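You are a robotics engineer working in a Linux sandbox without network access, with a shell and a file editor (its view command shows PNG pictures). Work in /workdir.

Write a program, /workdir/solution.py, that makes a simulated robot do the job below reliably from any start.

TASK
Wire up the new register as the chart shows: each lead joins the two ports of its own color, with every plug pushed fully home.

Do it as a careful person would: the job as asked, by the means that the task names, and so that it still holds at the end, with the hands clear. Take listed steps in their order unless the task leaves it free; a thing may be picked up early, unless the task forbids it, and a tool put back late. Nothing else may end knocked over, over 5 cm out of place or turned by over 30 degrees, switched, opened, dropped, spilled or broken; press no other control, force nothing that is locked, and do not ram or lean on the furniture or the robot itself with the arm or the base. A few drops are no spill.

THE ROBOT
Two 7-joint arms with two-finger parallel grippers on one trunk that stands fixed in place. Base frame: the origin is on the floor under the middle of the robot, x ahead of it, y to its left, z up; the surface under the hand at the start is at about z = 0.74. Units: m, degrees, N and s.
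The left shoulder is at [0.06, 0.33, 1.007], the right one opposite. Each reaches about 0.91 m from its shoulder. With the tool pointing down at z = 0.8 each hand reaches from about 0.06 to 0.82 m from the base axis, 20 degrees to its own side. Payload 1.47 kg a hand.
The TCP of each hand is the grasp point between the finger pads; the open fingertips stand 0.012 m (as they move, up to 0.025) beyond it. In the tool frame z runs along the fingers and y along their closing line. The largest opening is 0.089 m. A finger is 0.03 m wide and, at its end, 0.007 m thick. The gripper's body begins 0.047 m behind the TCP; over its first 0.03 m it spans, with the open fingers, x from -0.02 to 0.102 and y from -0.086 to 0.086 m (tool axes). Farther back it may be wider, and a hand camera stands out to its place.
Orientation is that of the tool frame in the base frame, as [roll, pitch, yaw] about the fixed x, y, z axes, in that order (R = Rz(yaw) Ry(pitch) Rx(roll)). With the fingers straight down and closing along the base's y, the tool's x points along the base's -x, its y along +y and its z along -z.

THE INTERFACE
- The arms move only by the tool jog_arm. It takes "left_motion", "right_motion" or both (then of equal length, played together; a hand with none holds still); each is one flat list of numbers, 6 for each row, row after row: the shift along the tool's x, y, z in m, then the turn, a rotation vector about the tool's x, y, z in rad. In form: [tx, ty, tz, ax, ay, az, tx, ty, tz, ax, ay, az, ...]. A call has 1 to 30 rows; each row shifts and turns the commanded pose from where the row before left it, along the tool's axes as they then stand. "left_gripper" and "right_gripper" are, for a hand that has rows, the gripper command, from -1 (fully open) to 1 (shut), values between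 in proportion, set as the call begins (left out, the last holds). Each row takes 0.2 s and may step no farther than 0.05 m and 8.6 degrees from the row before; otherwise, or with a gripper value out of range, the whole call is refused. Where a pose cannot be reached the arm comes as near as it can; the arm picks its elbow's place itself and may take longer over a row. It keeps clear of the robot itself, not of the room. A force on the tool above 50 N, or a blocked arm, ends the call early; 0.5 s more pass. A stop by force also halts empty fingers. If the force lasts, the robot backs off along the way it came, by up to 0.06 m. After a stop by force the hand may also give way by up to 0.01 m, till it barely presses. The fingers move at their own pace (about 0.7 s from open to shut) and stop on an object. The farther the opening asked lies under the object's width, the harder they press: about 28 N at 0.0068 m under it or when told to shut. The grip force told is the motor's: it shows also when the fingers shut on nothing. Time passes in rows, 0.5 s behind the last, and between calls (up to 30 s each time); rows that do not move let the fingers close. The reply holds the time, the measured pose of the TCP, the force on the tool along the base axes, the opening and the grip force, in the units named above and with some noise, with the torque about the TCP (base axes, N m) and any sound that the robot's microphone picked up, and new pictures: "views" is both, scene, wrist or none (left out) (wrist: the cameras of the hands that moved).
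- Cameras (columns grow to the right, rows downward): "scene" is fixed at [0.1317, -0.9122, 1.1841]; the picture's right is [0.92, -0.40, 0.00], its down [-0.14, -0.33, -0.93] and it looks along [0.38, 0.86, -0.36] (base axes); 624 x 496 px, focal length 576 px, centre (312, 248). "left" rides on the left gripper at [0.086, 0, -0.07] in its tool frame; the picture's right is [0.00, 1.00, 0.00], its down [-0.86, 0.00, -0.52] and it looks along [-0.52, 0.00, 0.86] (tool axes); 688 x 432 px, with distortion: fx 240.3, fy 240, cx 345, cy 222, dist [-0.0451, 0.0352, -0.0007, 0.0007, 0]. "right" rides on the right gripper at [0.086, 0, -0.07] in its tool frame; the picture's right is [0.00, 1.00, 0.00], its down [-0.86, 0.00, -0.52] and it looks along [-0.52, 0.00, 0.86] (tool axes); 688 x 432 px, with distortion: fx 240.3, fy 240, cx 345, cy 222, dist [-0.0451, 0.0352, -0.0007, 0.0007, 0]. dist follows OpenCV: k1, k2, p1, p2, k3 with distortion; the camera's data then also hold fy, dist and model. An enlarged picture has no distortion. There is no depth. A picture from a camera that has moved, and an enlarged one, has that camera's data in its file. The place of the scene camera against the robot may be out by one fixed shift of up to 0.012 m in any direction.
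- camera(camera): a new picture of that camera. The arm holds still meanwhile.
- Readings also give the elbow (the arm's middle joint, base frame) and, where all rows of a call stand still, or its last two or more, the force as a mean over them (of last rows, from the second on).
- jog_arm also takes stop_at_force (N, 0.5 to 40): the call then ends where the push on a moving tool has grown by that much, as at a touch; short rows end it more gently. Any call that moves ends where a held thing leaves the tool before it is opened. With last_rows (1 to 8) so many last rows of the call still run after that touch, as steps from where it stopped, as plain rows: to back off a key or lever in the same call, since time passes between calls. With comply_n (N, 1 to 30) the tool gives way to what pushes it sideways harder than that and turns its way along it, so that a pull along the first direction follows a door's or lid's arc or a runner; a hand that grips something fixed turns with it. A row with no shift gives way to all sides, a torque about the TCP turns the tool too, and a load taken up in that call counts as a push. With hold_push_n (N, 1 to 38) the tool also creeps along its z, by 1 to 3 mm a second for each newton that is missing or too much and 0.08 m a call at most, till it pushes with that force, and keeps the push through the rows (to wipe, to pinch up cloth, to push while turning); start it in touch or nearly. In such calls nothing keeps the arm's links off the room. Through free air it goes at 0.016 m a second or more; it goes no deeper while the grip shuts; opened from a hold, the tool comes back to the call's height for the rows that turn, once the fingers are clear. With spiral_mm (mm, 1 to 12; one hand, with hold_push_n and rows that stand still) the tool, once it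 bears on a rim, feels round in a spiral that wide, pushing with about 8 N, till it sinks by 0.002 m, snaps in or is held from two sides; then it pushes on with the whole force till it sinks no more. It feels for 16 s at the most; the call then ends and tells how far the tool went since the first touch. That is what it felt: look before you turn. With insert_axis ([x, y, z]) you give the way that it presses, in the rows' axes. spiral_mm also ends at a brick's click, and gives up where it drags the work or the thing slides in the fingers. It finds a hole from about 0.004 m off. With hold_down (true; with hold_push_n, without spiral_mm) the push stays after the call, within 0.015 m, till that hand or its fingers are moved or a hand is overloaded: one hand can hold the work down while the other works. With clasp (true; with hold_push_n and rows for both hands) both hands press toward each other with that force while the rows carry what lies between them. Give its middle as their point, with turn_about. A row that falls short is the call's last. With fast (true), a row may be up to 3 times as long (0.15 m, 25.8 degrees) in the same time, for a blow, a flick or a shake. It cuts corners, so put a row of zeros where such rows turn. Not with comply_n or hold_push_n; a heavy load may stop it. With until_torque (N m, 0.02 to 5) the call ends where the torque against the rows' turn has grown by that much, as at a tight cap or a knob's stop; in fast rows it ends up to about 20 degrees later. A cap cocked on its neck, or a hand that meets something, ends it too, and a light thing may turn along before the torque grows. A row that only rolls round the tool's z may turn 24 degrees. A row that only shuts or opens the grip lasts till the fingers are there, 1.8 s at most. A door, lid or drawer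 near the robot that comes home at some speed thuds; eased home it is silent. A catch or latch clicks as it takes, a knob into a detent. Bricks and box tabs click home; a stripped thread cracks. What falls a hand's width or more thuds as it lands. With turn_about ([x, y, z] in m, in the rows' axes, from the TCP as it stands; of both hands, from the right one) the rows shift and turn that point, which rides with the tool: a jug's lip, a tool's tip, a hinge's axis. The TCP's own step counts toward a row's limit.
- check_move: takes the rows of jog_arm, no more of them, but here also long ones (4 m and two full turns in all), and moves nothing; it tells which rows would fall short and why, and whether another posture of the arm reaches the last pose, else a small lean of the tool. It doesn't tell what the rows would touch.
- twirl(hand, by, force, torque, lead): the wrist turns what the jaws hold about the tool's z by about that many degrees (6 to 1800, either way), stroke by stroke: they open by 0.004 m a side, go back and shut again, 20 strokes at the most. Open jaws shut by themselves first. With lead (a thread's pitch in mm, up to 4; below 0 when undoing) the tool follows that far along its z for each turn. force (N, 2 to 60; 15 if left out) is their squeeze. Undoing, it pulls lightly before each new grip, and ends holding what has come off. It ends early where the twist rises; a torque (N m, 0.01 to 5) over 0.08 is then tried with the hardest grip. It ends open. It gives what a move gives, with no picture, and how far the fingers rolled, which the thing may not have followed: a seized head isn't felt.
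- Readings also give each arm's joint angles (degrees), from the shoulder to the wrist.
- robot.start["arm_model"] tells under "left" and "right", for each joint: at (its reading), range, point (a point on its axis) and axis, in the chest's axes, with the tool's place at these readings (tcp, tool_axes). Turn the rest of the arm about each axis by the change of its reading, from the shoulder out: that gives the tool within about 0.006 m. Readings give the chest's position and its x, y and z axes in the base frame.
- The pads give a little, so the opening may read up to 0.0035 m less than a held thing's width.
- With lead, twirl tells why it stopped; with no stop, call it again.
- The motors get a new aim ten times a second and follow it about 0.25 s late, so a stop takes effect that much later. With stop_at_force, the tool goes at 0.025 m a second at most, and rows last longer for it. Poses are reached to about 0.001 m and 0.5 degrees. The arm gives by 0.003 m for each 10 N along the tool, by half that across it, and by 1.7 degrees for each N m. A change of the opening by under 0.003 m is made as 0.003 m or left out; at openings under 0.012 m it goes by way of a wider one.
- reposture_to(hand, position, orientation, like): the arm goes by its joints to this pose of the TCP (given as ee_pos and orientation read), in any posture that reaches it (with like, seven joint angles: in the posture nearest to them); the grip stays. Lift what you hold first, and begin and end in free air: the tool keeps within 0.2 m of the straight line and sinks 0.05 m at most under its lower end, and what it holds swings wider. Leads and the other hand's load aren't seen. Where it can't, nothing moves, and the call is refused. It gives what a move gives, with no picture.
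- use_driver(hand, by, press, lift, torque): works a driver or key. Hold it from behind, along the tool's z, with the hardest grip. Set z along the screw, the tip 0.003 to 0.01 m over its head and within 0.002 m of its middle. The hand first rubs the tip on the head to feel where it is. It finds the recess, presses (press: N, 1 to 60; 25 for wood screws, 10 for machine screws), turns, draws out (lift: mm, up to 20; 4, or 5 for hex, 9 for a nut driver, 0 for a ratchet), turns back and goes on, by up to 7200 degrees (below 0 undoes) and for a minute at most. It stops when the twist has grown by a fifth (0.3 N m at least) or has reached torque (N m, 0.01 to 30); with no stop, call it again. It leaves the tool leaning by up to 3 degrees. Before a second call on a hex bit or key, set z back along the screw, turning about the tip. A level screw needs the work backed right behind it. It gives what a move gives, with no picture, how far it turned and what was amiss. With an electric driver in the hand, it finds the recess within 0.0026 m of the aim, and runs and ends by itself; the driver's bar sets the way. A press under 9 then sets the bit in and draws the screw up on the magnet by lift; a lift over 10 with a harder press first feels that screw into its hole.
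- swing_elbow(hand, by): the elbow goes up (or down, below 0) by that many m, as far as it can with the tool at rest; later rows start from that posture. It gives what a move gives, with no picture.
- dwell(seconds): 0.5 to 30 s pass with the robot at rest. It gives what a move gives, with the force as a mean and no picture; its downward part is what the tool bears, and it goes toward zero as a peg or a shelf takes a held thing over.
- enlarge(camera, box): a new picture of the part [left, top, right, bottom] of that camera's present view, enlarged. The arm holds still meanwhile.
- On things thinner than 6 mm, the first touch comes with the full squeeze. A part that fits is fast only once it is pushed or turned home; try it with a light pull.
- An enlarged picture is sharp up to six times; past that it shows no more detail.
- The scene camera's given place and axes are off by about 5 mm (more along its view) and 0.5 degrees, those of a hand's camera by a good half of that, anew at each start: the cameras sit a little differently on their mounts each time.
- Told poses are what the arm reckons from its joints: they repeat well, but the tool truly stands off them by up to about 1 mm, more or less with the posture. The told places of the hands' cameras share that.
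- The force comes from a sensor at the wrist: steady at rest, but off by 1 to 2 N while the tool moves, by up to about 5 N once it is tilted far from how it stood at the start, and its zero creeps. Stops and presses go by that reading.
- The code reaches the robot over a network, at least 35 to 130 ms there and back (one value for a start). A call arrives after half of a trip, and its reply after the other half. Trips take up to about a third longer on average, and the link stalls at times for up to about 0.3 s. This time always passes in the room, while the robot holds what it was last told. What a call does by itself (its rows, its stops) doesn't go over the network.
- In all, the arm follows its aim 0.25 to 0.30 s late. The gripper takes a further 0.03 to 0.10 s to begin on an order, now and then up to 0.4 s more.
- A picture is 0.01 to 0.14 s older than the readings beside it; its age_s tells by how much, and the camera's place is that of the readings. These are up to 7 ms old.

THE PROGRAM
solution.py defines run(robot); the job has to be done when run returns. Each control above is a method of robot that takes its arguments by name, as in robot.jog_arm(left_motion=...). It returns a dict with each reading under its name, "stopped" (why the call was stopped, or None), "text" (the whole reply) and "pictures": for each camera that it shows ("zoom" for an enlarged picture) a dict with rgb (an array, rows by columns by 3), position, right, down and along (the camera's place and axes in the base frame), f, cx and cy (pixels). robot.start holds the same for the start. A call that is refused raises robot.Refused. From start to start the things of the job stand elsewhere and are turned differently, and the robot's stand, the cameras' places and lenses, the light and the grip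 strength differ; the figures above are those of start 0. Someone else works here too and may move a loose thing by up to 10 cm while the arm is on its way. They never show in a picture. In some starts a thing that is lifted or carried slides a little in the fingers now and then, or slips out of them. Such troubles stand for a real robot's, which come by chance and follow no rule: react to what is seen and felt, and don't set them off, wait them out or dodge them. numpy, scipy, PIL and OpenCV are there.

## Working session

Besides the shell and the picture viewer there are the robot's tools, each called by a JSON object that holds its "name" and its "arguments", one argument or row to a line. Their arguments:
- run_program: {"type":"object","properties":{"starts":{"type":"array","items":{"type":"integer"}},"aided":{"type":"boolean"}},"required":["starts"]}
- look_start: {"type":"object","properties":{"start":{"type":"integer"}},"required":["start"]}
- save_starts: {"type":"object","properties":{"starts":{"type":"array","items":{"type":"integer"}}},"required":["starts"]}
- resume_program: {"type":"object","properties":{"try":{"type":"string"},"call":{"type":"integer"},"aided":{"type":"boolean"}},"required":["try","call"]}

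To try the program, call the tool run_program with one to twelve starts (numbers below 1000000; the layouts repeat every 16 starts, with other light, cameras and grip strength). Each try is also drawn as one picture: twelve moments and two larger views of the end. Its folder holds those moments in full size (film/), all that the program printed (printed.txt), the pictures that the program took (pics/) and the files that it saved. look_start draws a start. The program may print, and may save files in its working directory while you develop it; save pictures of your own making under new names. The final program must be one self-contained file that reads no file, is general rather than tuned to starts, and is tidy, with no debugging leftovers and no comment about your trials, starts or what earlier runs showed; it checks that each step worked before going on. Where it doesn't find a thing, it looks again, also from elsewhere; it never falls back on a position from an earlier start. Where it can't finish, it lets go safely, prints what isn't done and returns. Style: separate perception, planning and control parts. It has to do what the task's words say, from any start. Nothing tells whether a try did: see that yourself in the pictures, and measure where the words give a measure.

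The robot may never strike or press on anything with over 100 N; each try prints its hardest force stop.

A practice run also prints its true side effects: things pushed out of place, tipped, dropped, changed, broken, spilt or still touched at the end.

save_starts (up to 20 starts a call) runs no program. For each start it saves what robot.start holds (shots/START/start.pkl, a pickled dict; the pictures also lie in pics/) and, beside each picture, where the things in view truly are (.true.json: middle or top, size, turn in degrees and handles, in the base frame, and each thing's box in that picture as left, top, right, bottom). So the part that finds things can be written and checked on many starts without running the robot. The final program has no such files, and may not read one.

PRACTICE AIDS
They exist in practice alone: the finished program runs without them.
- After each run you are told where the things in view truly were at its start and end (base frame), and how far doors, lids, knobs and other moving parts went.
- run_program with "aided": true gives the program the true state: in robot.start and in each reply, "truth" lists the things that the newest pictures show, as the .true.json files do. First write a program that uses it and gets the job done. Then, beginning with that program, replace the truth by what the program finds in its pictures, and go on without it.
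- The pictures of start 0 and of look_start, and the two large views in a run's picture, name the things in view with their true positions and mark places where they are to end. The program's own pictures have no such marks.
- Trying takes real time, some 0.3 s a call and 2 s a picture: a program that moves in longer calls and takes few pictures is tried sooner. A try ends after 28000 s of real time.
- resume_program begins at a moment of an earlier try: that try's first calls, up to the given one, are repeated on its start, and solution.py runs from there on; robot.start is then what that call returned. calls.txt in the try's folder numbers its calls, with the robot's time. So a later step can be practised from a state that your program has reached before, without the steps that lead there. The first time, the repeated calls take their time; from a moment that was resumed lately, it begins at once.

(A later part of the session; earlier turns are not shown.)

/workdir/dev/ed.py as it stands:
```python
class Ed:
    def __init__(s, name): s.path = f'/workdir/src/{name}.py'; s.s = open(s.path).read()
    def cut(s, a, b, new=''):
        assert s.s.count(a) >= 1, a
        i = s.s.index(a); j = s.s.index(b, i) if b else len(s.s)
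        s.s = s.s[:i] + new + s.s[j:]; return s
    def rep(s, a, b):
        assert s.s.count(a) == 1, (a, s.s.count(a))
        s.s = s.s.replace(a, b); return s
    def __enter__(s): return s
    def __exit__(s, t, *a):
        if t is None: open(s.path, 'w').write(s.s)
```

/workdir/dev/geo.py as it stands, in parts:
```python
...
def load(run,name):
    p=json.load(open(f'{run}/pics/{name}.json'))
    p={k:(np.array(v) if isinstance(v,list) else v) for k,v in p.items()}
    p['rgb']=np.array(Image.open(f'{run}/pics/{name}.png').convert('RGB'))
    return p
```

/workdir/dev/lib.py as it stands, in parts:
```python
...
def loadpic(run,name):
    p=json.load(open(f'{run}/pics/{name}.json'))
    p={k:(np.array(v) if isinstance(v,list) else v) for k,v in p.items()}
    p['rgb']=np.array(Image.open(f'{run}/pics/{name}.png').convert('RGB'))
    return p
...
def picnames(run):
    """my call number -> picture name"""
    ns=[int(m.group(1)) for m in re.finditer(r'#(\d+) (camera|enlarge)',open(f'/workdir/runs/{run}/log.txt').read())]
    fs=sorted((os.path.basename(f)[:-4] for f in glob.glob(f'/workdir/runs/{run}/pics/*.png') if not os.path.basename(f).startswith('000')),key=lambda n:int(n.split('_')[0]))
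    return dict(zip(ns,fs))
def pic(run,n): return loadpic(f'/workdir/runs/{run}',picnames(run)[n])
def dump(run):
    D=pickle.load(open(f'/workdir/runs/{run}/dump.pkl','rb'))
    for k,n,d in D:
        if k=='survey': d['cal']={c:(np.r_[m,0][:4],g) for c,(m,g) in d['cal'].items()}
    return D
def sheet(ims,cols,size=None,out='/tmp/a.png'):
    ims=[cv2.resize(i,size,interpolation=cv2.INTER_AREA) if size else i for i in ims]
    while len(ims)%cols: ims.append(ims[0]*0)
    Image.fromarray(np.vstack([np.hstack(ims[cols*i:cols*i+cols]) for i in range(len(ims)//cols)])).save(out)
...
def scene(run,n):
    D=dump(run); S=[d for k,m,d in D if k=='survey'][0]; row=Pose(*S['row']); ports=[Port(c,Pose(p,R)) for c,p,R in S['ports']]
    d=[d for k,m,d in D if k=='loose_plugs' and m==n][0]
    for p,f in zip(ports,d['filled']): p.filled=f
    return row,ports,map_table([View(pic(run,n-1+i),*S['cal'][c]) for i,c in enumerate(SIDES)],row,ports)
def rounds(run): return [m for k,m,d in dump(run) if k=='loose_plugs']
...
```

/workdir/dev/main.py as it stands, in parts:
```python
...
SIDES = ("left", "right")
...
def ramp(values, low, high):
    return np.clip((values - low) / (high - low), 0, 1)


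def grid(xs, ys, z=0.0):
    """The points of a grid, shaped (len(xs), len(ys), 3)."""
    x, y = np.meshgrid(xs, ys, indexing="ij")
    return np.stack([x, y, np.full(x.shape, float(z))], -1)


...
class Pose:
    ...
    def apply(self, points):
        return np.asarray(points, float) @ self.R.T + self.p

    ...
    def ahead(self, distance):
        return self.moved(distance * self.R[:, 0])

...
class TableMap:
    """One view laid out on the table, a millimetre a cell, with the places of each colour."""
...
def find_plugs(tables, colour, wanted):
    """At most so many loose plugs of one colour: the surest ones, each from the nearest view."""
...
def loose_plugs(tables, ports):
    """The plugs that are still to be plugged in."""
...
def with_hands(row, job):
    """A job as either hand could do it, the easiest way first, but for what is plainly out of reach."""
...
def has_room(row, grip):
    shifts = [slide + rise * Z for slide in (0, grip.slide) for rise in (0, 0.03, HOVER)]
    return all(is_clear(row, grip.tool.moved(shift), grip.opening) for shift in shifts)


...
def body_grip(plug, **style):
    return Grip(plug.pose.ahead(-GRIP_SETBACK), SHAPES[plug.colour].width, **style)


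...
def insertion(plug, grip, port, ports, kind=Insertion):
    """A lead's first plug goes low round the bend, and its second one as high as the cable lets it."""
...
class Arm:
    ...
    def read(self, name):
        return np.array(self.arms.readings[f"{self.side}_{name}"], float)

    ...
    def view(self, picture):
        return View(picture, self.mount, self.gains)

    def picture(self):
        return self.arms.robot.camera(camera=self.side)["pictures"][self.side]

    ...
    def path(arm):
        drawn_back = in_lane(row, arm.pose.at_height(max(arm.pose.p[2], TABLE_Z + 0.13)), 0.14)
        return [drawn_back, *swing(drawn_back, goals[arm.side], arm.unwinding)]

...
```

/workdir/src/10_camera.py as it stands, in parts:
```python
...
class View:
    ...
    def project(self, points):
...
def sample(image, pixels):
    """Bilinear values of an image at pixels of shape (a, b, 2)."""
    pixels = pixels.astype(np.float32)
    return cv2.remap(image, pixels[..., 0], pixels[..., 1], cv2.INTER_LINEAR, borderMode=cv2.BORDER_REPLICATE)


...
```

View /tmp/a.png

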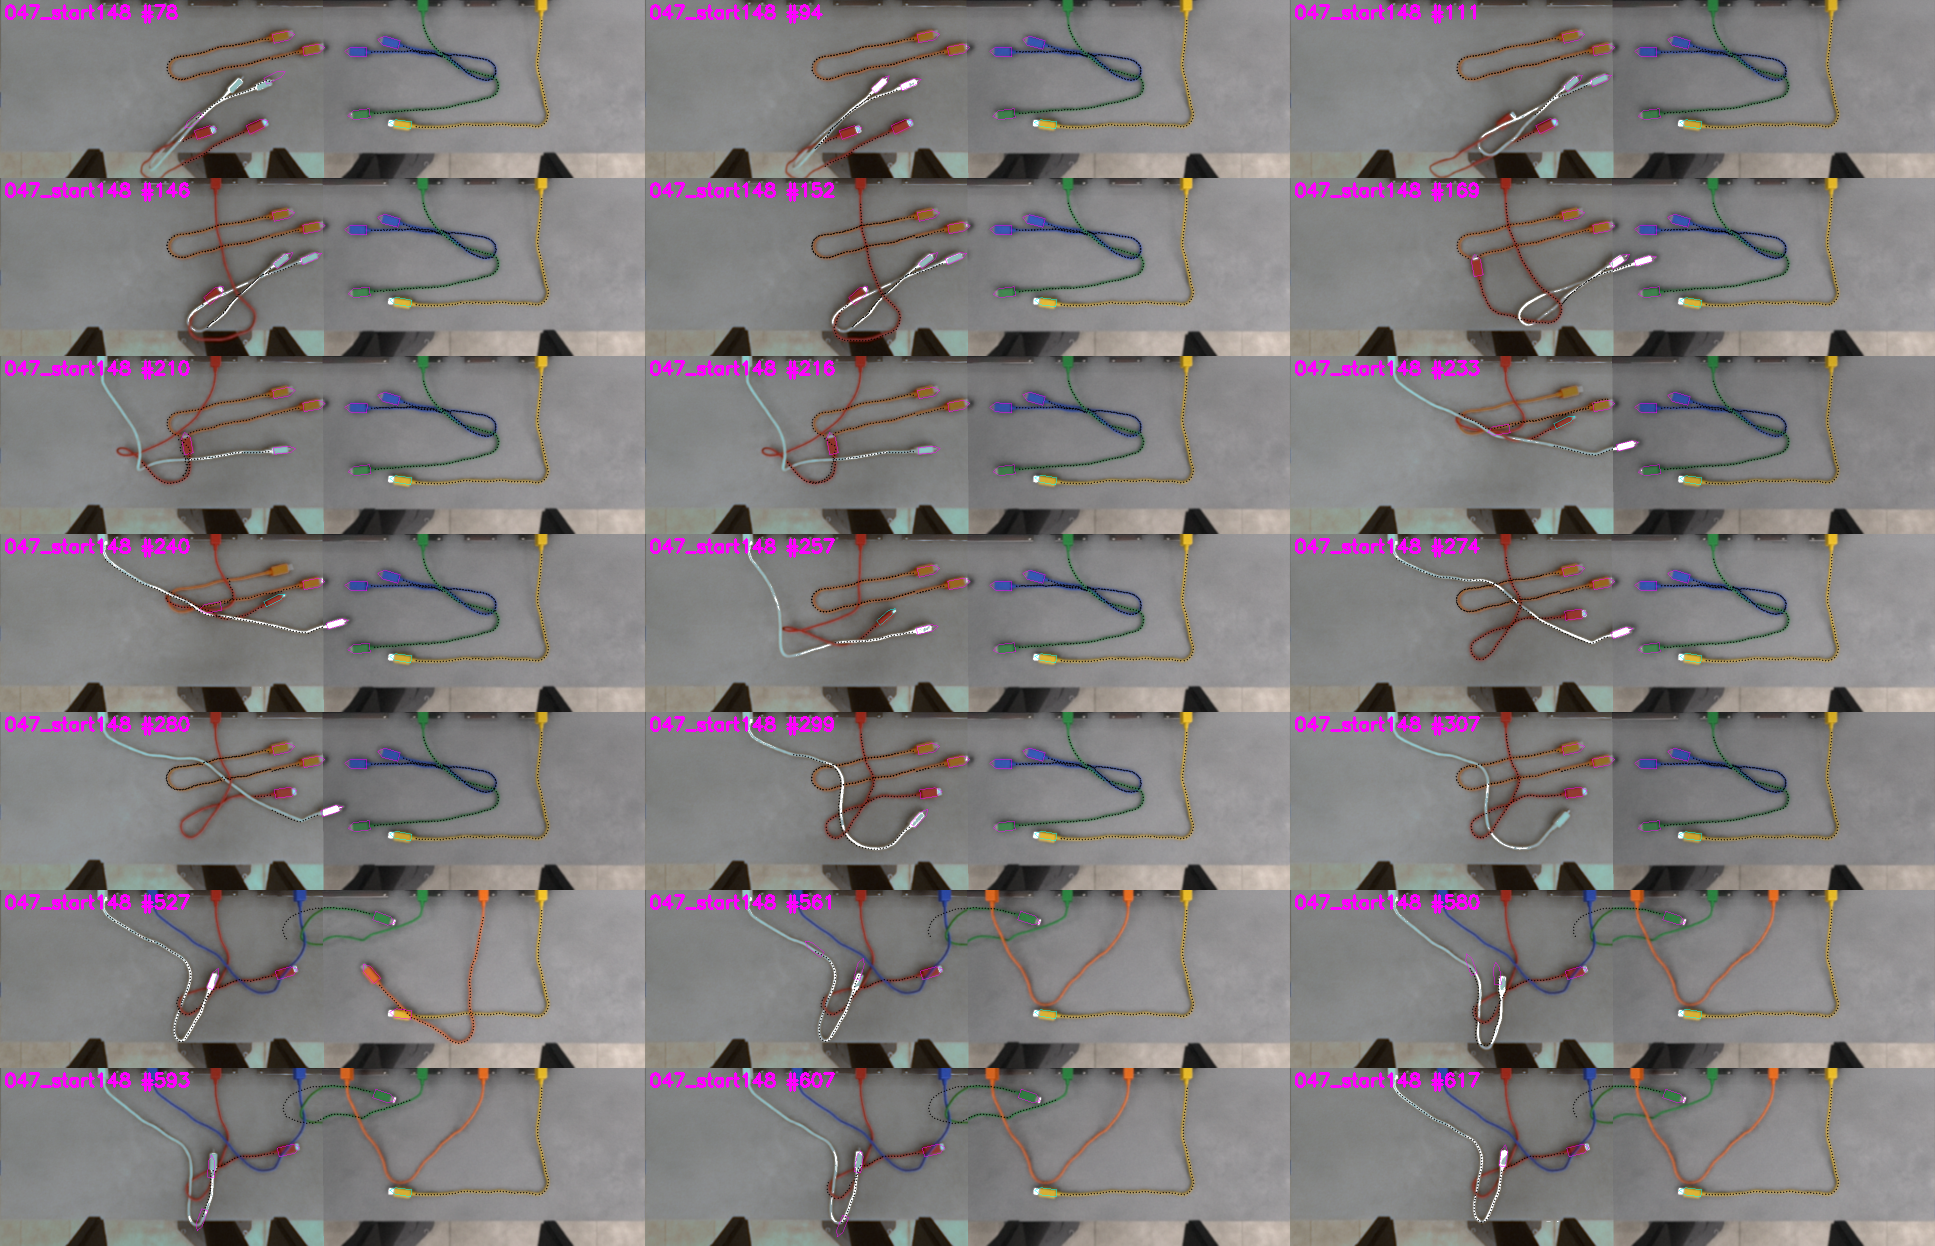

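```bash
cd /workdir; cat src/10_camera.py | sed -n 1,136p; python - <<'EOF'
import sys; sys.path.insert(0,'/workdir/dev')
from lib import *
for run in sorted(os.path.basename(r) for p in ('032','033','034','035','047') for r in glob.glob(f'runs/{p}_*')):
    try: row,ports,T=scene(run,rounds(run)[0])
    except Exception as e: continue
    out=[]
    for i,t in enumerate(T):
        raw=pic(run,rounds(run)[0]-1+i)['rgb']
        px=t.view.project(row.apply(grid(np.arange(-0.28,-0.03,0.004),(1-2*i)*np.arange(0.0,0.5,0.004))))
        v=sample(raw.astype('f4'),px).reshape(-1,3); out.append(np.median(v,0).round().astype(int).tolist())
    print(run[:3],run[9:],out, end=' | ')
EOF
```

```text
# ----------------------------------------------------------------------------
# Perception: cameras and outline fitting
# ----------------------------------------------------------------------------

class View:
    """A picture with its camera model.

    `mount` corrects the camera's place (along its own axes) and its roll, `gains` its colour cast.
    """

    def __init__(self, picture, mount=np.zeros(4), gains=np.ones(3)):
        self.rgb = (np.asarray(picture["rgb"], np.float32) * np.float32(gains)).astype(np.float32)
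        self.axes = turn("z", mount[3]) @ np.array([picture["right"], picture["down"], picture["along"]], float)
        self.origin = np.asarray(picture["position"], float) + mount[:3] @ self.axes
        self.focal = np.array([picture["f"], picture.get("fy", picture["f"])])
        self.centre = np.array([picture["cx"], picture["cy"]])
        self.dist = np.asarray(picture.get("dist", np.zeros(5)), float)

    def depth(self, points):
        return (points - self.origin) @ self.axes[2]

    def project(self, points):
        local = (points - self.origin) @ self.axes.T
        depth = np.maximum(local[..., 2], 1e-3)
        x, y = np.clip(local[..., 0] / depth, -3, 3), np.clip(local[..., 1] / depth, -3, 3)
        k1, k2, p1, p2, k3 = self.dist
        r2 = x * x + y * y
        radial = 1 + r2 * (k1 + r2 * (k2 + r2 * k3))
        u = x * radial + 2 * p1 * x * y + p2 * (r2 + 2 * x * x)
        v = y * radial + p1 * (r2 + 2 * y * y) + 2 * p2 * x * y
        return np.stack([u, v], -1) * self.focal + self.centre

    def on_plane(self, pixels, point, normal):
        """Where the rays through these pixels meet a plane."""
        matrix = np.array([[self.focal[0], 0, self.centre[0]], [0, self.focal[1], self.centre[1]], [0, 0, 1]])
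        flat = cv2.undistortPoints(np.asarray(pixels, float).reshape(-1, 1, 2), matrix, self.dist).reshape(-1, 2)
        rays = np.c_[flat, np.ones(len(flat))] @ self.axes
        return self.origin + rays * ((point - self.origin) @ normal / (rays @ normal))[:, None]

    def shows(self, pixels, margin=1):
        rows, columns = self.rgb.shape[:2]
        return np.all((pixels >= margin) & (pixels <= np.array([columns, rows]) - 1 - margin), axis=-1)


def sample(image, pixels):
    """Bilinear values of an image at pixels of shape (a, b, 2)."""
    pixels = pixels.astype(np.float32)
    return cv2.remap(image, pixels[..., 0], pixels[..., 1], cv2.INTER_LINEAR, borderMode=cv2.BORDER_REPLICATE)


class Outline:
    """Points on the edges of a thing, in its own frame, each with a direction and a point on its bright side."""

    def __init__(self, edges, radius=0.0, spacing=0.001):
        points, tangents, insides, numbers = [], [], [], []
        for number, (start, end, inside) in enumerate(edges):
            start, end = np.asarray(start, float), np.asarray(end, float)
            count = max(3, int(np.linalg.norm(end - start) / spacing))
            for share in (np.arange(count) + 0.5) / count:
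                points.append(start + share * (end - start))
                tangents.append(unit(end - start))
                insides.append(inside)
                numbers.append(number)
        self.points, self.tangents = np.array(points), np.array(tangents)
        self.insides, self.numbers, self.radius = np.array(insides, float), np.array(numbers), radius

    def part(self, keep):
        """Drops all but these points."""
        self.points, self.tangents, self.insides = self.points[keep], self.tangents[keep], self.insides[keep]
        self.numbers = np.unique(self.numbers[keep], return_inverse=True)[1]
        return self

    def pixels(self, view, pose):
        """The outline's pixels and outward normals when the thing has this pose."""
        points = pose.apply(self.points)
        pixels = view.project(points)
        along = view.project(points + 1e-4 * self.tangents @ pose.R.T) - pixels
        normals = along[:, ::-1] * [1, -1] / (np.linalg.norm(along, axis=1, keepdims=True) + 1e-12)
        normals *= np.sign(((pixels - view.project(pose.apply(self.insides))) * normals).sum(1))[:, None]
        if self.radius:
            rays = points - view.origin
            outward = np.cross(rays, self.tangents @ pose.R.T)
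            outward /= np.linalg.norm(outward, axis=1, keepdims=True)
            step = view.project(points + self.radius * outward) - pixels
            pixels = pixels + normals * np.abs((step * normals).sum(1))[:, None]
        return pixels, normals


def edge_offsets(shade, pixels, normals, reach):
    """How far along each normal the shade drops most, and how steeply."""
    steps = np.arange(-reach - 2, reach + 2.01, 0.5)
    profiles = sample(shade, pixels[:, None] + steps[None, :, None] * normals[:, None])
    drop = -ndimage.gaussian_filter1d(profiles, 1.6, order=1, axis=1, mode="nearest")
    best = np.argmax((drop * np.exp(-0.5 * (steps / (1.5 * reach)) ** 2))[:, 4:-4], axis=1) + 4
    rows = np.arange(len(best))
    before, peak, after = drop[rows, best - 1], drop[rows, best], drop[rows, best + 1]
    bend = np.minimum(before - 2 * peak + after, -1e-9)
    return steps[best] + 0.5 * np.clip(0.5 * (before - after) / bend, -1, 1), np.maximum(peak, 0)


def fit_outline(view, shade, outline, place, spread, reaches, start=None):
    """Fits the pose place(values) so that the outline lies on the shade's edges.

    `spread` says how far each value is expected from zero. Returns the values and, for each
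    edge, the share of its points that ended on an edge of the picture.
    """
    spread = np.asarray(spread, float)
    values = np.zeros(len(spread)) if start is None else np.asarray(start, float)
    for reach in reaches:
        pixels, normals = outline.pixels(view, place(values))
        offsets, strength = edge_offsets(shade, pixels, normals, reach)
        targets = pixels + offsets[:, None] * normals
        weight = np.minimum(strength / (np.percentile(strength, 60) + 1e-9), 1) * view.shows(targets, 2)
        scale = max(0.6, 0.25 * reach)

        def misses(trial):
            return ((outline.pixels(view, place(trial))[0] - targets) * normals).sum(1)

        for _ in range(6):
            miss = misses(values)
            slope = np.stack([(misses(values + 0.01 * step) - miss) * 100 for step in np.diag(spread)], 1)
            trust = weight / (1 + (miss / scale) ** 2) / scale ** 2
            normal = slope.T @ (slope * trust[:, None]) + np.eye(len(spread))
            values = values - spread * np.linalg.solve(normal, slope.T @ (trust * miss) + values / spread)
    found = (np.abs(misses(values)) < 1.5) & (weight > 0.25)
    return values, np.bincount(outline.numbers, found) / np.bincount(outline.numbers)


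def best_placement(view, shade, outline, place, trials, gap):
    """Of the trial values, those for which the shade is brightest inside the outline against outside."""
    def contrast(values):
        pixels, normals = outline.pixels(view, place(values))
        pairs = sample(shade, np.stack([pixels - gap * normals, pixels + gap * normals], 1))
        return np.sum(pairs[:, 0] - pairs[:, 1])

    return max(trials, key=contrast)
032 64 [[135, 137, 137], [175, 176, 173]] | 032 65 [[114, 121, 125], [145, 149, 150]] | 032 67 [[130, 141, 144], [148, 159, 155]] | 032 68 [[141, 141, 136], [134, 139, 140]] | 032 69 [[135, 137, 129], [137, 138, 129]] | 032 71 [[139, 148, 147], [140, 149, 145]] | 032 72 [[109, 119, 114], [134, 142, 134]] | 032 73 [[126, 129, 125], [142, 146, 138]] | 032 75 [[132, 137, 133], [141, 144, 140]] | 032 76 [[121, 130, 133], [126, 141, 144]] | 032 77 [[113, 124, 130], [119, 130, 133]] | 032 79 [[129, 134, 133], [138, 143, 143]] | 033 100 [[134, 143, 141], [157, 165, 161]] | 033 108 [[133, 136, 132], [156, 169, 170]] | 033 109 [[112, 118, 123], [139, 142, 146]] | 033 81 [[106, 116, 121], [149, 153, 152]] | 033 84 [[144, 150, 148], [132, 137, 138]] | 033 88 [[90, 103, 109], [144, 155, 154]] | 033 91 [[111, 112, 108], [113, 118, 111]] | 033 92 [[134, 140, 132], [152, 157, 149]] | 033 93 [[86, 92, 92], [144, 150, 149]] | 033 97 [[180, 159, 149], [163, 165, 163]] | 034 113 [[151, 149, 148], [160, 167, 165]] | 034 114 [[175, 184, 186], [128, 134, 135]] | 034 116 [[127, 125, 117], [132, 132, 128]] | 034 117 [[152, 159, 157], [152, 159, 157]] | 034 118 [[119, 127, 125], [110, 117, 112]] | 034 122 [[146, 152, 152], [138, 142, 140]] | 034 123 [[169, 176, 175], [165, 176, 176]] | 034 124 [[104, 108, 104], [148, 151, 142]] | 034 125 [[94, 97, 95], [150, 154, 150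]] | 034 126 [[129, 132, 130], [141, 152, 158]] | 035 1 [[144, 140, 133], [144, 158, 158]] | 035 11 [[161, 163, 159], [140, 145, 144]] | 035 12 [[138, 149, 147], [128, 149, 151]] | 035 13 [[133, 121, 109], [152, 151, 143]] | 035 17 [[162, 165, 162], [137, 139, 138]] | 035 20 [[124, 127, 124], [120, 120, 115]] | 035 27 [[138, 141, 140], [152, 156, 153]] | 035 28 [[120, 126, 125], [138, 142, 139]] | 035 29 [[128, 135, 135], [130, 141, 141]] | 035 4 [[127, 137, 137], [106, 117, 121]] | 047 129 [[150, 152, 148], [148, 158, 154]] | 047 132 [[110, 117, 117], [108, 117, 117]] | 047 139 [[116, 120, 118], [140, 144, 143]] | 047 140 [[122, 121, 116], [122, 131, 132]] | 047 141 [[143, 151, 152], [119, 151, 166]] | 047 145 [[114, 118, 110], [135, 139, 124]] | 047 148 [[216, 100, 60], [129, 136, 136]] | 047 156 [[118, 125, 124], [146, 159, 159]] | 047 157 [[120, 127, 129], [145, 151, 151]] | 047 173 [[116, 117, 112], [124, 127, 121]] | 
```

```bash
cd /workdir; sed -n 1,145p src/20_ports.py; python - <<'EOF'
import sys; sys.path.insert(0,'/workdir/dev')
from lib import *
run='047_start148'; N=picnames(run); print(list(N.items())[:10]); S=[d for k,n,d in dump(run) if k=='survey'][0]; print(S['cal'])
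ims=[loadpic('runs/'+run,'000_left')['rgb']]+[pic(run,n)['rgb'] for n in (2,5,8,145,150)]
sheet(ims,3,(516,324))
EOF
```

```text
def finger_outline(opening):
    """The edges of the two fingertips, in the tool's frame, that the hand's camera sees against the table."""
    edges = []
    for sign in (1, -1):
        def at(x, out, z):
            return x, sign * (opening / 2 + out), z

        inside = at(0.012, 0.003, 0.006)
        edges += [(at(0.014, 0.003, 0.011), at(0.014, 0.0065, 0.011), inside),
                  (at(0.014, 0.0081, 0.010), at(0.014, 0.0081, 0.006), inside),
                  (at(0.011, 0.0, 0.0105), at(-0.010, 0.0, 0.0105), inside)]
    return Outline(edges, spacing=0.0005)


def camera_mount(picture, tool, opening):
    """How the camera sits off its told place and roll, as its open fingers show, and how well that fits (0 to 1)."""
    view, outline = View(picture), finger_outline(opening)
    camera, brightness = Pose(view.origin, view.axes.T), view.rgb.max(2)
    shade = -np.minimum(brightness, 0.8 * np.median(brightness[:len(brightness) // 3]))

    def place(mount):
        return camera @ Pose(-np.asarray(mount[:3]), turn("z", mount[3])) @ camera.inverse() @ tool

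    steps = np.arange(-0.009, 0.0091, 0.0015)
    start = best_placement(view, shade, outline, place, itertools.product(steps, steps, steps[::2], [0.0]), 5)
    mount, found = fit_outline(view, shade, outline, place, (0.004, 0.004, 0.004, 0.4), (10, 8, 5, 3, 2), start)
    return mount, found.mean()


def colour_gains(picture):
    """Gains that make the table grey, from a picture whose upper half shows mostly table."""
    rgb = np.asarray(picture["rgb"], float)
    table = np.median(rgb[:len(rgb) // 3].reshape(-1, 3), axis=0)
    return table.mean() / table


# ----------------------------------------------------------------------------
# Perception: colours and ports
# ----------------------------------------------------------------------------

def colour_masks(rgb, grey):
    """For each lead's colour, how surely each pixel has it (0 to 1). `grey` is the table's brightness."""
    hue, saturation, value = cv2.split(cv2.cvtColor(rgb, cv2.COLOR_RGB2HSV))
    vivid = ramp(saturation, 0.2, 0.4) * ramp(value / grey, 0.25, 0.45)
    masks = {colour: vivid * ((hue - low) % 360 < high - low) for colour, (low, high) in HUES.items()}
    masks["white"] = ramp(rgb.min(2) / grey, 1.1, 1.28) * (1 - ramp(saturation, 0.15, 0.25))
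    return {colour: mask.astype(np.float32) for colour, mask in masks.items()}


def colour_shade(view, colour):
    """A picture that is bright where the colour is, and changes evenly across its blurred edges."""
    if colour == "white":
        return view.rgb.min(2)
    pure = cv2.cvtColor(np.float32([[[np.mean(HUES[colour]) % 360, 1, 1]]]), cv2.COLOR_HSV2RGB)[0, 0]
    return view.rgb @ np.float32(unit(pure - pure.mean()))


def port_outline(shape, visible_width=None):
    """A port's edges: those of its patch and of its rim, or as much as shows through a gap this wide."""
    half_y, half_z = np.array(PATCH) / 2
    span = half_y - 0.004 if visible_width is None else visible_width / 2
    edges = [((0, -span, z), (0, span, z), (0, 0, 0)) for z in (-half_z, half_z)]
    if visible_width is None:
        edges += [((0, y, 0.004 - half_z), (0, y, half_z - 0.004), (0, 0, 0)) for y in (-half_y, half_y)]
    if shape.is_round:
        angles = np.linspace(0, 2 * np.pi, 12, endpoint=False)
        corners = np.c_[np.zeros(12), np.cos(angles), np.sin(angles)]
    else:
        corners = np.array([(0, 1, 1), (0, -1, 1), (0, -1, -1), (0, 1, -1)])
    corners = corners * (0, shape.rim[0] / 2, shape.rim[1] / 2)
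    for start, end in zip(corners, np.roll(corners, 1, axis=0)):
        edges.append((0.9 * start + 0.1 * end, 0.1 * start + 0.9 * end, start + end))
    return Outline(edges, spacing=0.0007)


def port_candidates(view):
    """Coloured patches at the ports' height with a hole in them and a dark ground: (score, colour, place)."""
    step = 0.002
    xs, ys = np.arange(0.42, 0.82, step), np.arange(-0.8, 0.8, step)
    grey = np.median(view.rgb[:len(view.rgb) // 4])
    masks = colour_masks(view.rgb, grey)
    masks["white"] = ramp(view.rgb.min(2) / grey, 0.45, 0.85).astype(np.float32)
    masks["light"] = ramp(view.rgb.max(2) / grey, 0.45, 0.85).astype(np.float32)
    levels = {dz: view.project(grid(xs, ys, PORT_Z + dz)) for dz in (-0.024, -0.017, -0.009, 0.0, 0.009)}

    def band(name, dz, dy, width):
        values = sample(masks[name], levels[dz]) * view.shows(levels[dz])
        return ndimage.shift(ndimage.uniform_filter1d(values, round(width / step), axis=1), (0, dy / step), order=0)

    ground = (band("light", -0.024, 0, 0.03) + band("light", -0.017, 0, 0.03)) / 2
    found = []
    for colour in SHAPES:
        ring = np.min([band(colour, -0.009, 0, 0.026), band(colour, 0.009, 0, 0.026),
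                       band(colour, 0.0, 0.012, 0.006), band(colour, 0.0, -0.012, 0.006)], axis=0)
        beside = (band(colour, 0.0, 0.022, 0.006) + band(colour, 0.0, -0.022, 0.006)) / 2
        score = ring - ground - 0.5 * beside - 0.4 * band(colour, 0.0, 0, 0.006)
        peaks = (score == ndimage.maximum_filter(score, 15)) & (score > 0.25)
        found += [(score[i, j], colour, np.array([xs[i], ys[j], PORT_Z])) for i, j in zip(*np.nonzero(peaks))]
    return found


def find_ports(views):
    """The ports that these views show, at most two of a colour, and the frame of their row; or None."""
    sightings = []
    for view in views:
        for score, colour, place in port_candidates(view):
            shift, found = fit_outline(view, colour_shade(view, colour), port_outline(SHAPES[colour]),
                                       lambda values: Pose(place + values), (0.006, 0.006, 0.0003), (3, 2, 2))
            if found[:4].mean() > 0.6:
                sightings.append((score * view.focal[0] / view.depth(place), colour, place + shift, view))
    places = np.array([sighting[2] for sighting in sightings]).reshape(-1, 3)
    lines = [np.polyfit([a[1], b[1]], [a[0], b[0]], 1) for a, b in itertools.combinations(places, 2)
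             if abs(a[1] - b[1]) > max(0.15, 3 * abs(a[0] - b[0]))]
    if not lines:
        return None
    in_row = max((np.abs(np.polyval(line, places[:, 1]) - places[:, 0]) < 0.009 for line in lines), key=np.sum)
    line = np.polyfit(places[in_row, 1], places[in_row, 0], 1)
    middle = (places[in_row, 1].min() + places[in_row, 1].max()) / 2
    row = Pose(np.array([np.polyval(line, middle), middle, TABLE_Z]), turn("z", -np.degrees(np.arctan(line[0]))))
    ports = []
    for _, colour, place, view in sorted(itertools.compress(sightings, in_row), key=lambda sighting: -sighting[0]):
        pose = Pose(view.on_plane(view.project(place), row.p, row.R[:, 0])[0], row.R).at_height(PORT_Z)
        is_new = all(port.pose.gap_to(pose)[0] > 0.025 for port in ports)
        if is_new and sum(port.colour == colour for port in ports) < 2:
            ports.append(Port(colour, pose))
    return ports, row


def measure_port(view, port, gap):
    """The port's pose as seen through the gap between the fingers, or None."""
    shape, shade = SHAPES[port.colour], colour_shade(view, port.colour)
    outline = port_outline(shape, visible_width=gap - 0.004)

    def place(values):
        depth, across, growth = values
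        return port.pose @ Pose(np.array([depth, across, 0]), (1 + growth) * np.eye(3))

    steps = np.arange(-0.007, 0.0071, 0.0007)
    start = best_placement(view, shade, outline, place, itertools.product(steps, 1.5 * steps, [0.0]), 2.5)
    values, found = fit_outline(view, shade, outline, place, (0.004, 0.004, 0.01), (4, 3, 2), start)
    return place(values * (1, 1, 0)) if found[2:].mean() > 0.45 and found[:2].max() > 0.5 else None
[(2, '002_zoom'), (3, '003_zoom'), (5, '005_left'), (6, '006_right'), (8, '009_left'), (9, '010_right'), (12, '014_zoom'), (19, '023_zoom'), (22, '028_zoom'), (46, '056_left')]
{'left': (array([0.00066642, 0.00154474, 0.00658008, 0.1777713 ]), array([0.58184524, 1.25320513, 2.06878307])), 'right': (array([-0.00097564, -0.00121079,  0.00334601,  0.27435141]), array([1.03674541, 0.97530864, 0.98997494]))}Traceback (most recent call last):
  File "<stdin>", line 4, in <module>
  File "/workdir/dev/lib.py", line 37, in pic
    def pic(run,n): return loadpic(f'/workdir/runs/{run}',picnames(run)[n])
                                                          ~~~~~~~~~~~~~^^^
KeyError: 150
```

View /tmp/a.png

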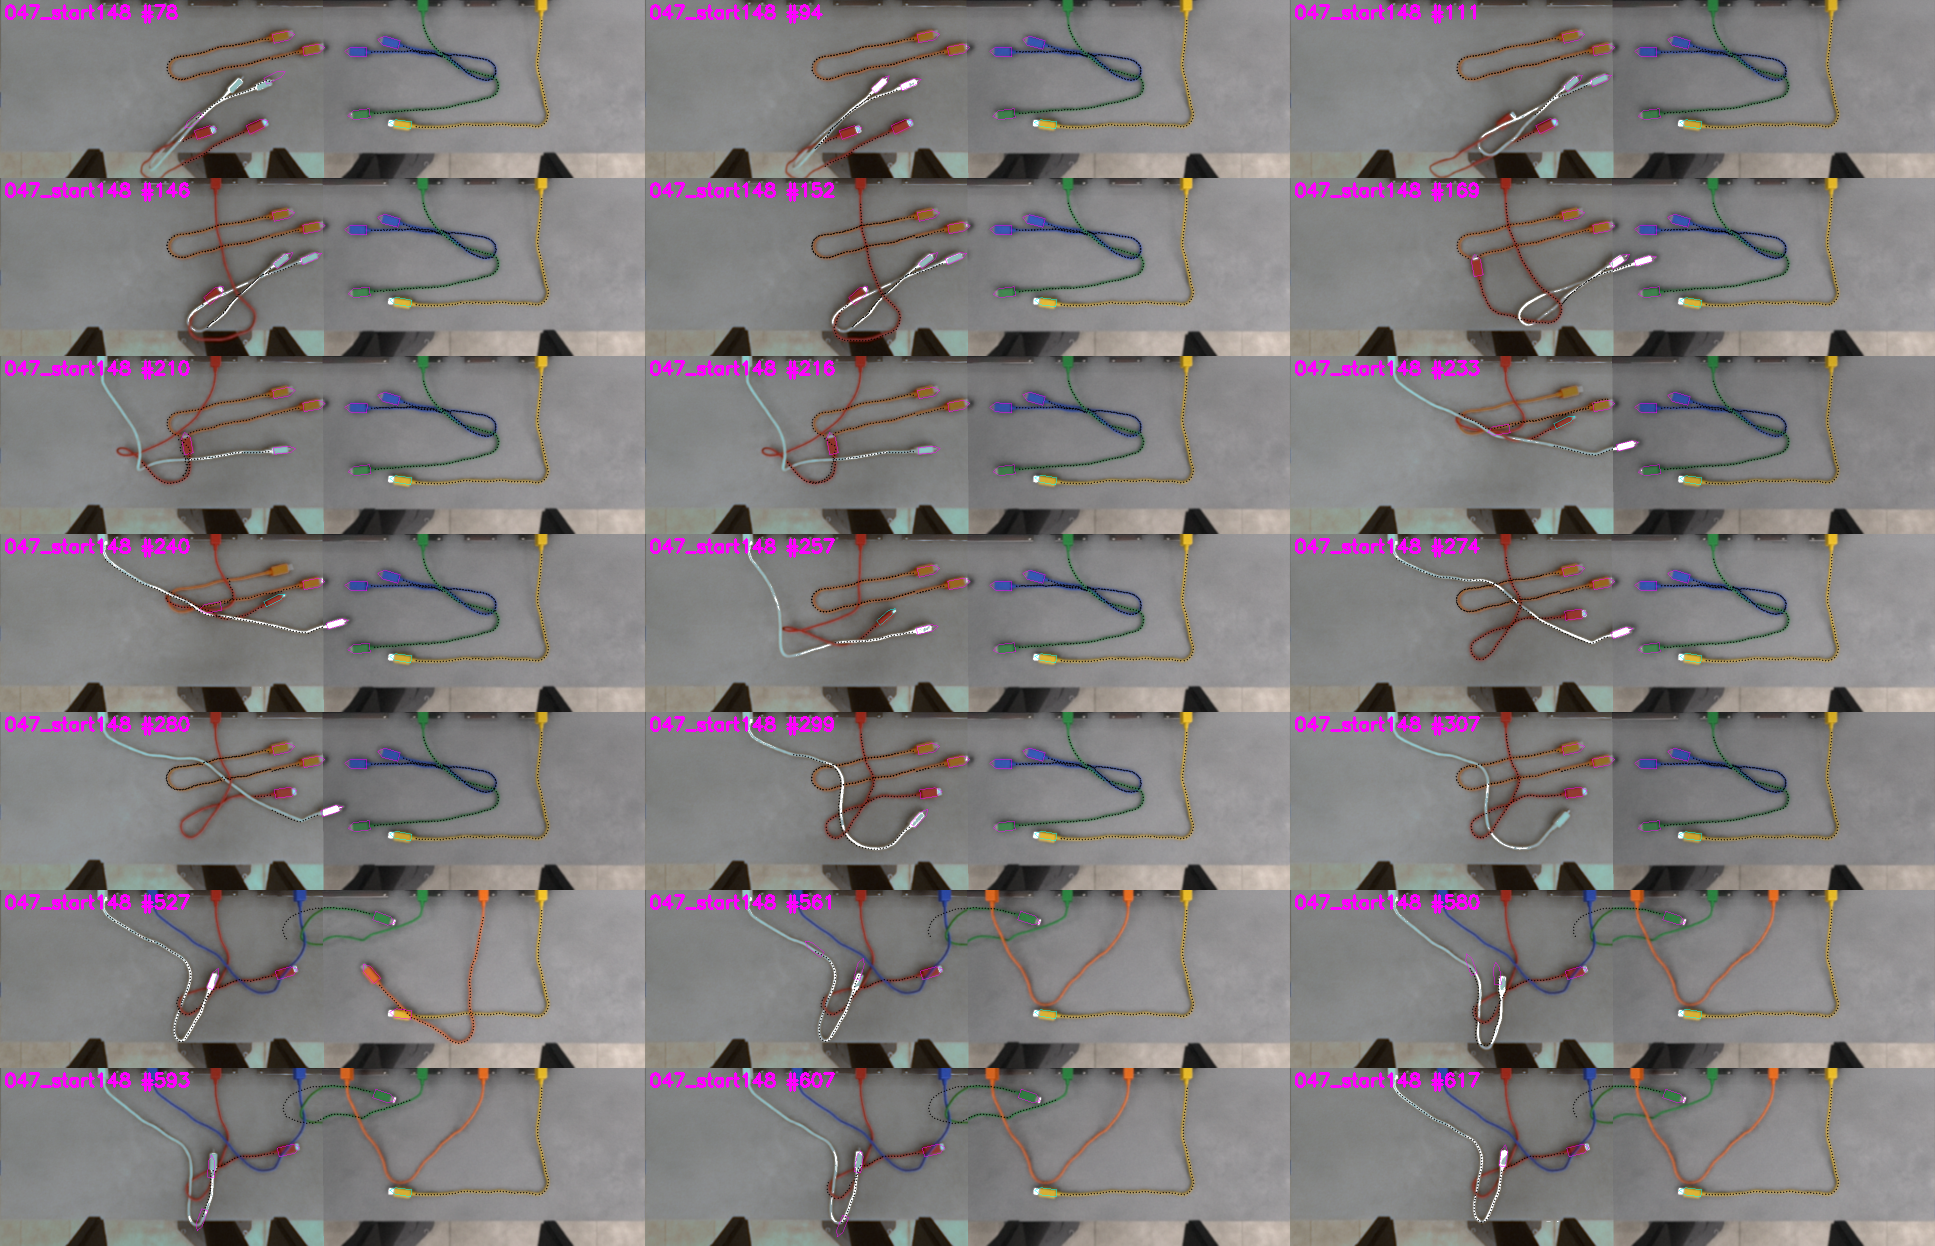

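```bash
cd /workdir; ls shots | wc -l; python - <<'EOF'
import sys; sys.path.insert(0,'/workdir/dev')
from lib import *
run='047_start148'
ims=[loadpic('runs/'+run,'000_left')['rgb']]+[pic(run,n)['rgb'] for n in (5,8)]
sheet(ims,3,(516,324))
G=[]
for r in sorted(glob.glob('runs/*/dump.pkl')):
    try: S=[d for k,n,d in pickle.load(open(r,'rb')) if k=='survey'][0]
    except Exception: continue
    for c in SIDES:
        g=S['cal'][c][1]; G.append((round(float(g.max()/g.min()),2),r.split('/')[1],c,np.round(g,2).tolist()))
print(len(G),len({g[1].split('start')[1] for g in G})); [print(g) for g in sorted(G)[-8:]]
EOF
```

```text
16
306 90
(1.24, '011_start13', 'left', [0.9, 1.01, 1.12])
(1.24, '012_start13', 'left', [0.9, 1.01, 1.12])
(1.24, '013_start13', 'left', [0.9, 1.01, 1.12])
(1.24, '026_start13', 'left', [0.9, 1.01, 1.12])
(1.24, '031_start13', 'left', [0.9, 1.01, 1.12])
(1.24, '035_start13', 'left', [0.9, 1.01, 1.12])
(1.41, '047_start141', 'right', [1.23, 0.96, 0.87])
(3.56, '047_start148', 'left', [0.58, 1.25, 2.07])
```

View /tmp/a.png

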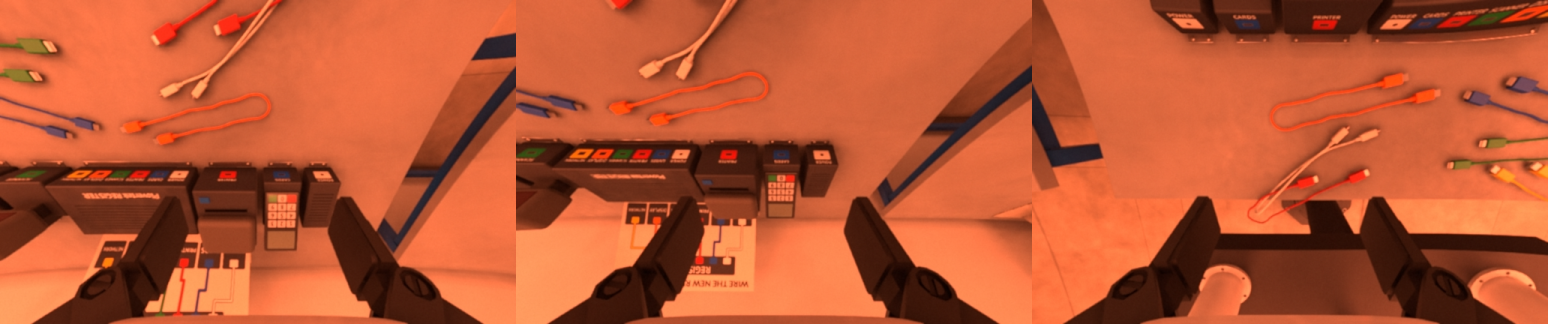

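```bash
cd /workdir; cat dev/replay.py; cat dev/hv.py; python - <<'EOF'
import sys; sys.path.insert(0,'/workdir/dev')
from lib import *
run='047_start148'; n=rounds(run)[4]; raw=pic(run,n-1)['rgb'].reshape(-1,3).astype(float)
m=(np.abs(raw[:,2]/np.maximum(raw[:,1],1)-0.6)<0.03)
for g in range(50,190,10):
    k=m&(np.abs(raw[:,1]-g)<3)
    if k.sum()>3: print(g,k.sum(),np.percentile(raw[k,0],[25,50,75]))
EOF
```

```text
import sys; sys.path.insert(0,'/workdir/dev')
from lib import *
for a in sys.argv[1:]:
    run,*sl=a.split(':'); R=rounds(run)
    for n in R[int(sl[0]):int(sl[1])] if sl else R:
        row,ports,T=scene(run,n); P=Planner(row,ports,lambda j:True); t=time.time()
        pl_=loose_plugs(T,ports); j=P.choose(pl_,T)
        print(run,n,jb(j),f'{time.time()-t:.1f}s')
        print('   ',' '.join(f"{pl(p)}={P.order_cost(p,P.port_for(p),pl_):.1f}" for p in pl_))
"""hover pictures of rounds: python dev/hv.py cols run_start:round ...  or  run!reason"""
import sys; sys.path.insert(0,'/workdir/dev')
from lib import *
def blocks(run): return open(f'/workdir/runs/{run}/log.txt').read().split('choose_job:')[1:]
items=[]
for a in sys.argv[2:]:
    if '!' in a:
        r,why=a.split('!')
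        for d in sorted(glob.glob(f'/workdir/runs/{r.replace("_","_start")}*')):
            run=os.path.basename(d)
            items+=[(run,i) for i,b in enumerate(blocks(run)) if re.search('do_job: SETBACK.*('+why+')',b)]
    else:
        r,*ii=a.split(':'); items+=[(r.replace('_','_start'),int(i)) for i in ii]
ims=[]
for run,i in items:
    b=blocks(run)[i].split('do_job')[0]
    ns=re.findall(r'#(\d+) enlarge.*\nlook_at_grip',b)
    if not ns: continue
    p=pic(run,int(ns[-1])); im=p['rgb']; im=np.clip(im*(135/np.median(im)),0,255).astype('u1')
    h,w=im.shape[:2]; im=np.ascontiguousarray(im[:,(w-h)//2:(w+h)//2]); im=cv2.resize(im,(380,380),interpolation=cv2.INTER_AREA)
    wd=re.findall(r" w([\d.]+) .*gripper': 1.0",b); why=re.findall('SETBACK (.*)',blocks(run)[i])
    label(im,f"{run[9:]}:{i} w{wd[:1]} {why[0][-14:] if why else 'ok'}"); ims.append(im)
    print(run,i,b.split('\n')[0][:120])
sheet(ims,int(sys.argv[1]))
50 2266 [114. 117. 120.]
60 1362 [135. 137. 140.]
70 2250 [154. 157. 160.]
80 2126 [173. 176. 180.]
90 6153 [194. 197. 199.]
100 19921 [214. 216. 218.]
110 40340 [231. 234. 236.]
120 3950 [251. 254. 255.]
130 3321 [254. 255. 255.]
140 1314 [255. 255. 255.]
150 2800 [255. 255. 255.]
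160 870 [255. 255. 255.]
170 30 [255. 255. 255.]
180 45 [255. 255. 255.]
```

```bash
cd /workdir; cat > /tmp/e.py <<'EOF'
import sys; sys.path.insert(0,'/workdir/dev')
from ed import Ed
with Ed('10_camera') as e:
    e.rep('''class View:''', '''def balanced(rgb, gains):
    """A picture without its colour cast. An overexposed channel is taken to be as bright as the brightest one."""
    raw = np.asarray(rgb, np.float32)
    rgb = raw * np.float32(gains)
    return (rgb + ramp(raw, 245, 253) * (rgb.max(2, keepdims=True) - rgb)).astype(np.float32)


class View:''')
    e.rep('''(np.asarray(picture["rgb"], np.float32) * np.float32(gains)).astype(np.float32)''', '''balanced(picture["rgb"], gains)''')
with Ed('40_plan') as e:
    e.rep('''        for job in itertools.islice(with_hands(row, insertion(moved, body_grip(moved, tilt=5), port, ports)), 1):
''', '''        grip = body_grip(moved, tilt=5)
        jobs = with_hands(row, insertion(moved, grip, port, ports)) if has_room(row.ahead(-0.015), grip) else []
        for job in itertools.islice(jobs, 1):
''')
EOF
python /tmp/e.py; cat > /tmp/t2.py <<'EOF'
import sys; sys.path.insert(0,'/workdir/dev')
from lib import *
run='047_start148'; S=[d for k,n,d in dump(run) if k=='survey'][0]
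B=open(f'/workdir/runs/{run}/log.txt').read().split('choose_job:')[1:]
for i,(n,b) in enumerate(zip(rounds(run),B)):
    row,ports,T=scene(run,n); P=loose_plugs(T,ports)
    s=f"{i}:{''.join(p.colour[0]+'?'*p.is_hidden for p in P)}"
    m=re.search(r"#(\d+) enlarge \{'camera': '(\w+)'.*\nlook_at_grip: SETBACK",b)
    if m and ' body' in b.split('\n')[0]:
        t=TableMap(View(pic(run,int(m.group(1))),*S['cal'][m.group(2)]),row,ports); s+=f" hover{len(find_plugs([t],'white',2))}"
    print(s,end='  ')
EOF
python /tmp/t2.py; echo; python dev/replay.py 047_start132:21:25 | grep -v "^   "
```

```text
0:rrggbbooyyww  1:rrggbbooyww  2:rrgbbooyww  3:rrgbbooyww  4:rgbbooyww  5:rgbbooyww hover2  6:rgbbooyww  7:rgbbooyww  8:rgbbooyww hover1  9:rgbbooyw  10:rgbbooyw hover1  11:rgbbooyw  12:rgbbooyw  13:rgbbooyw hover1  14:rgbbooyw  15:rgbbooyw hover1  16:rgbbooyw  17:rgbooyw  18:rgooyw  19:rgooyw  20:rgooyw  21:rgooyw  22:rgooyw  23:rgooyw  24:rgooyw  25:rgooyw  26:rgooyw  27:rgoyw  28:rgyw  29:rgyw  30:rgyw  31:rgyw  32:rgyw  33:rgyw  34:gyw  35:gyw  
047_start132 539 left white[467, 76]h160 CABLE[519.  69.] t0 rev e0 c1.00 -> PlugMove [515.  16.]h-60 turns -105 140 cost 0.03 0.6s
047_start132 559 left white[512, 26]h-153 body[517.  29.] t0 rev e0 c0.20 -> PlugMove [515.  26.]h-92 turns -153 61 cost 0.05 0.4s
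047_start132 575 left white[508, 34]h-155 body[513.  36.] t0 rev e0 c0.20 -> PlugMove [515.   4.]h-93 turns -155 62 cost 0.05 0.4s
047_start132 591 left white[512, 18]h-158 body[516.  20.] t0 rev e0 c0.20 -> PlugMove [515.  18.]h-95 turns -158 63 cost 0.05 0.4s
```

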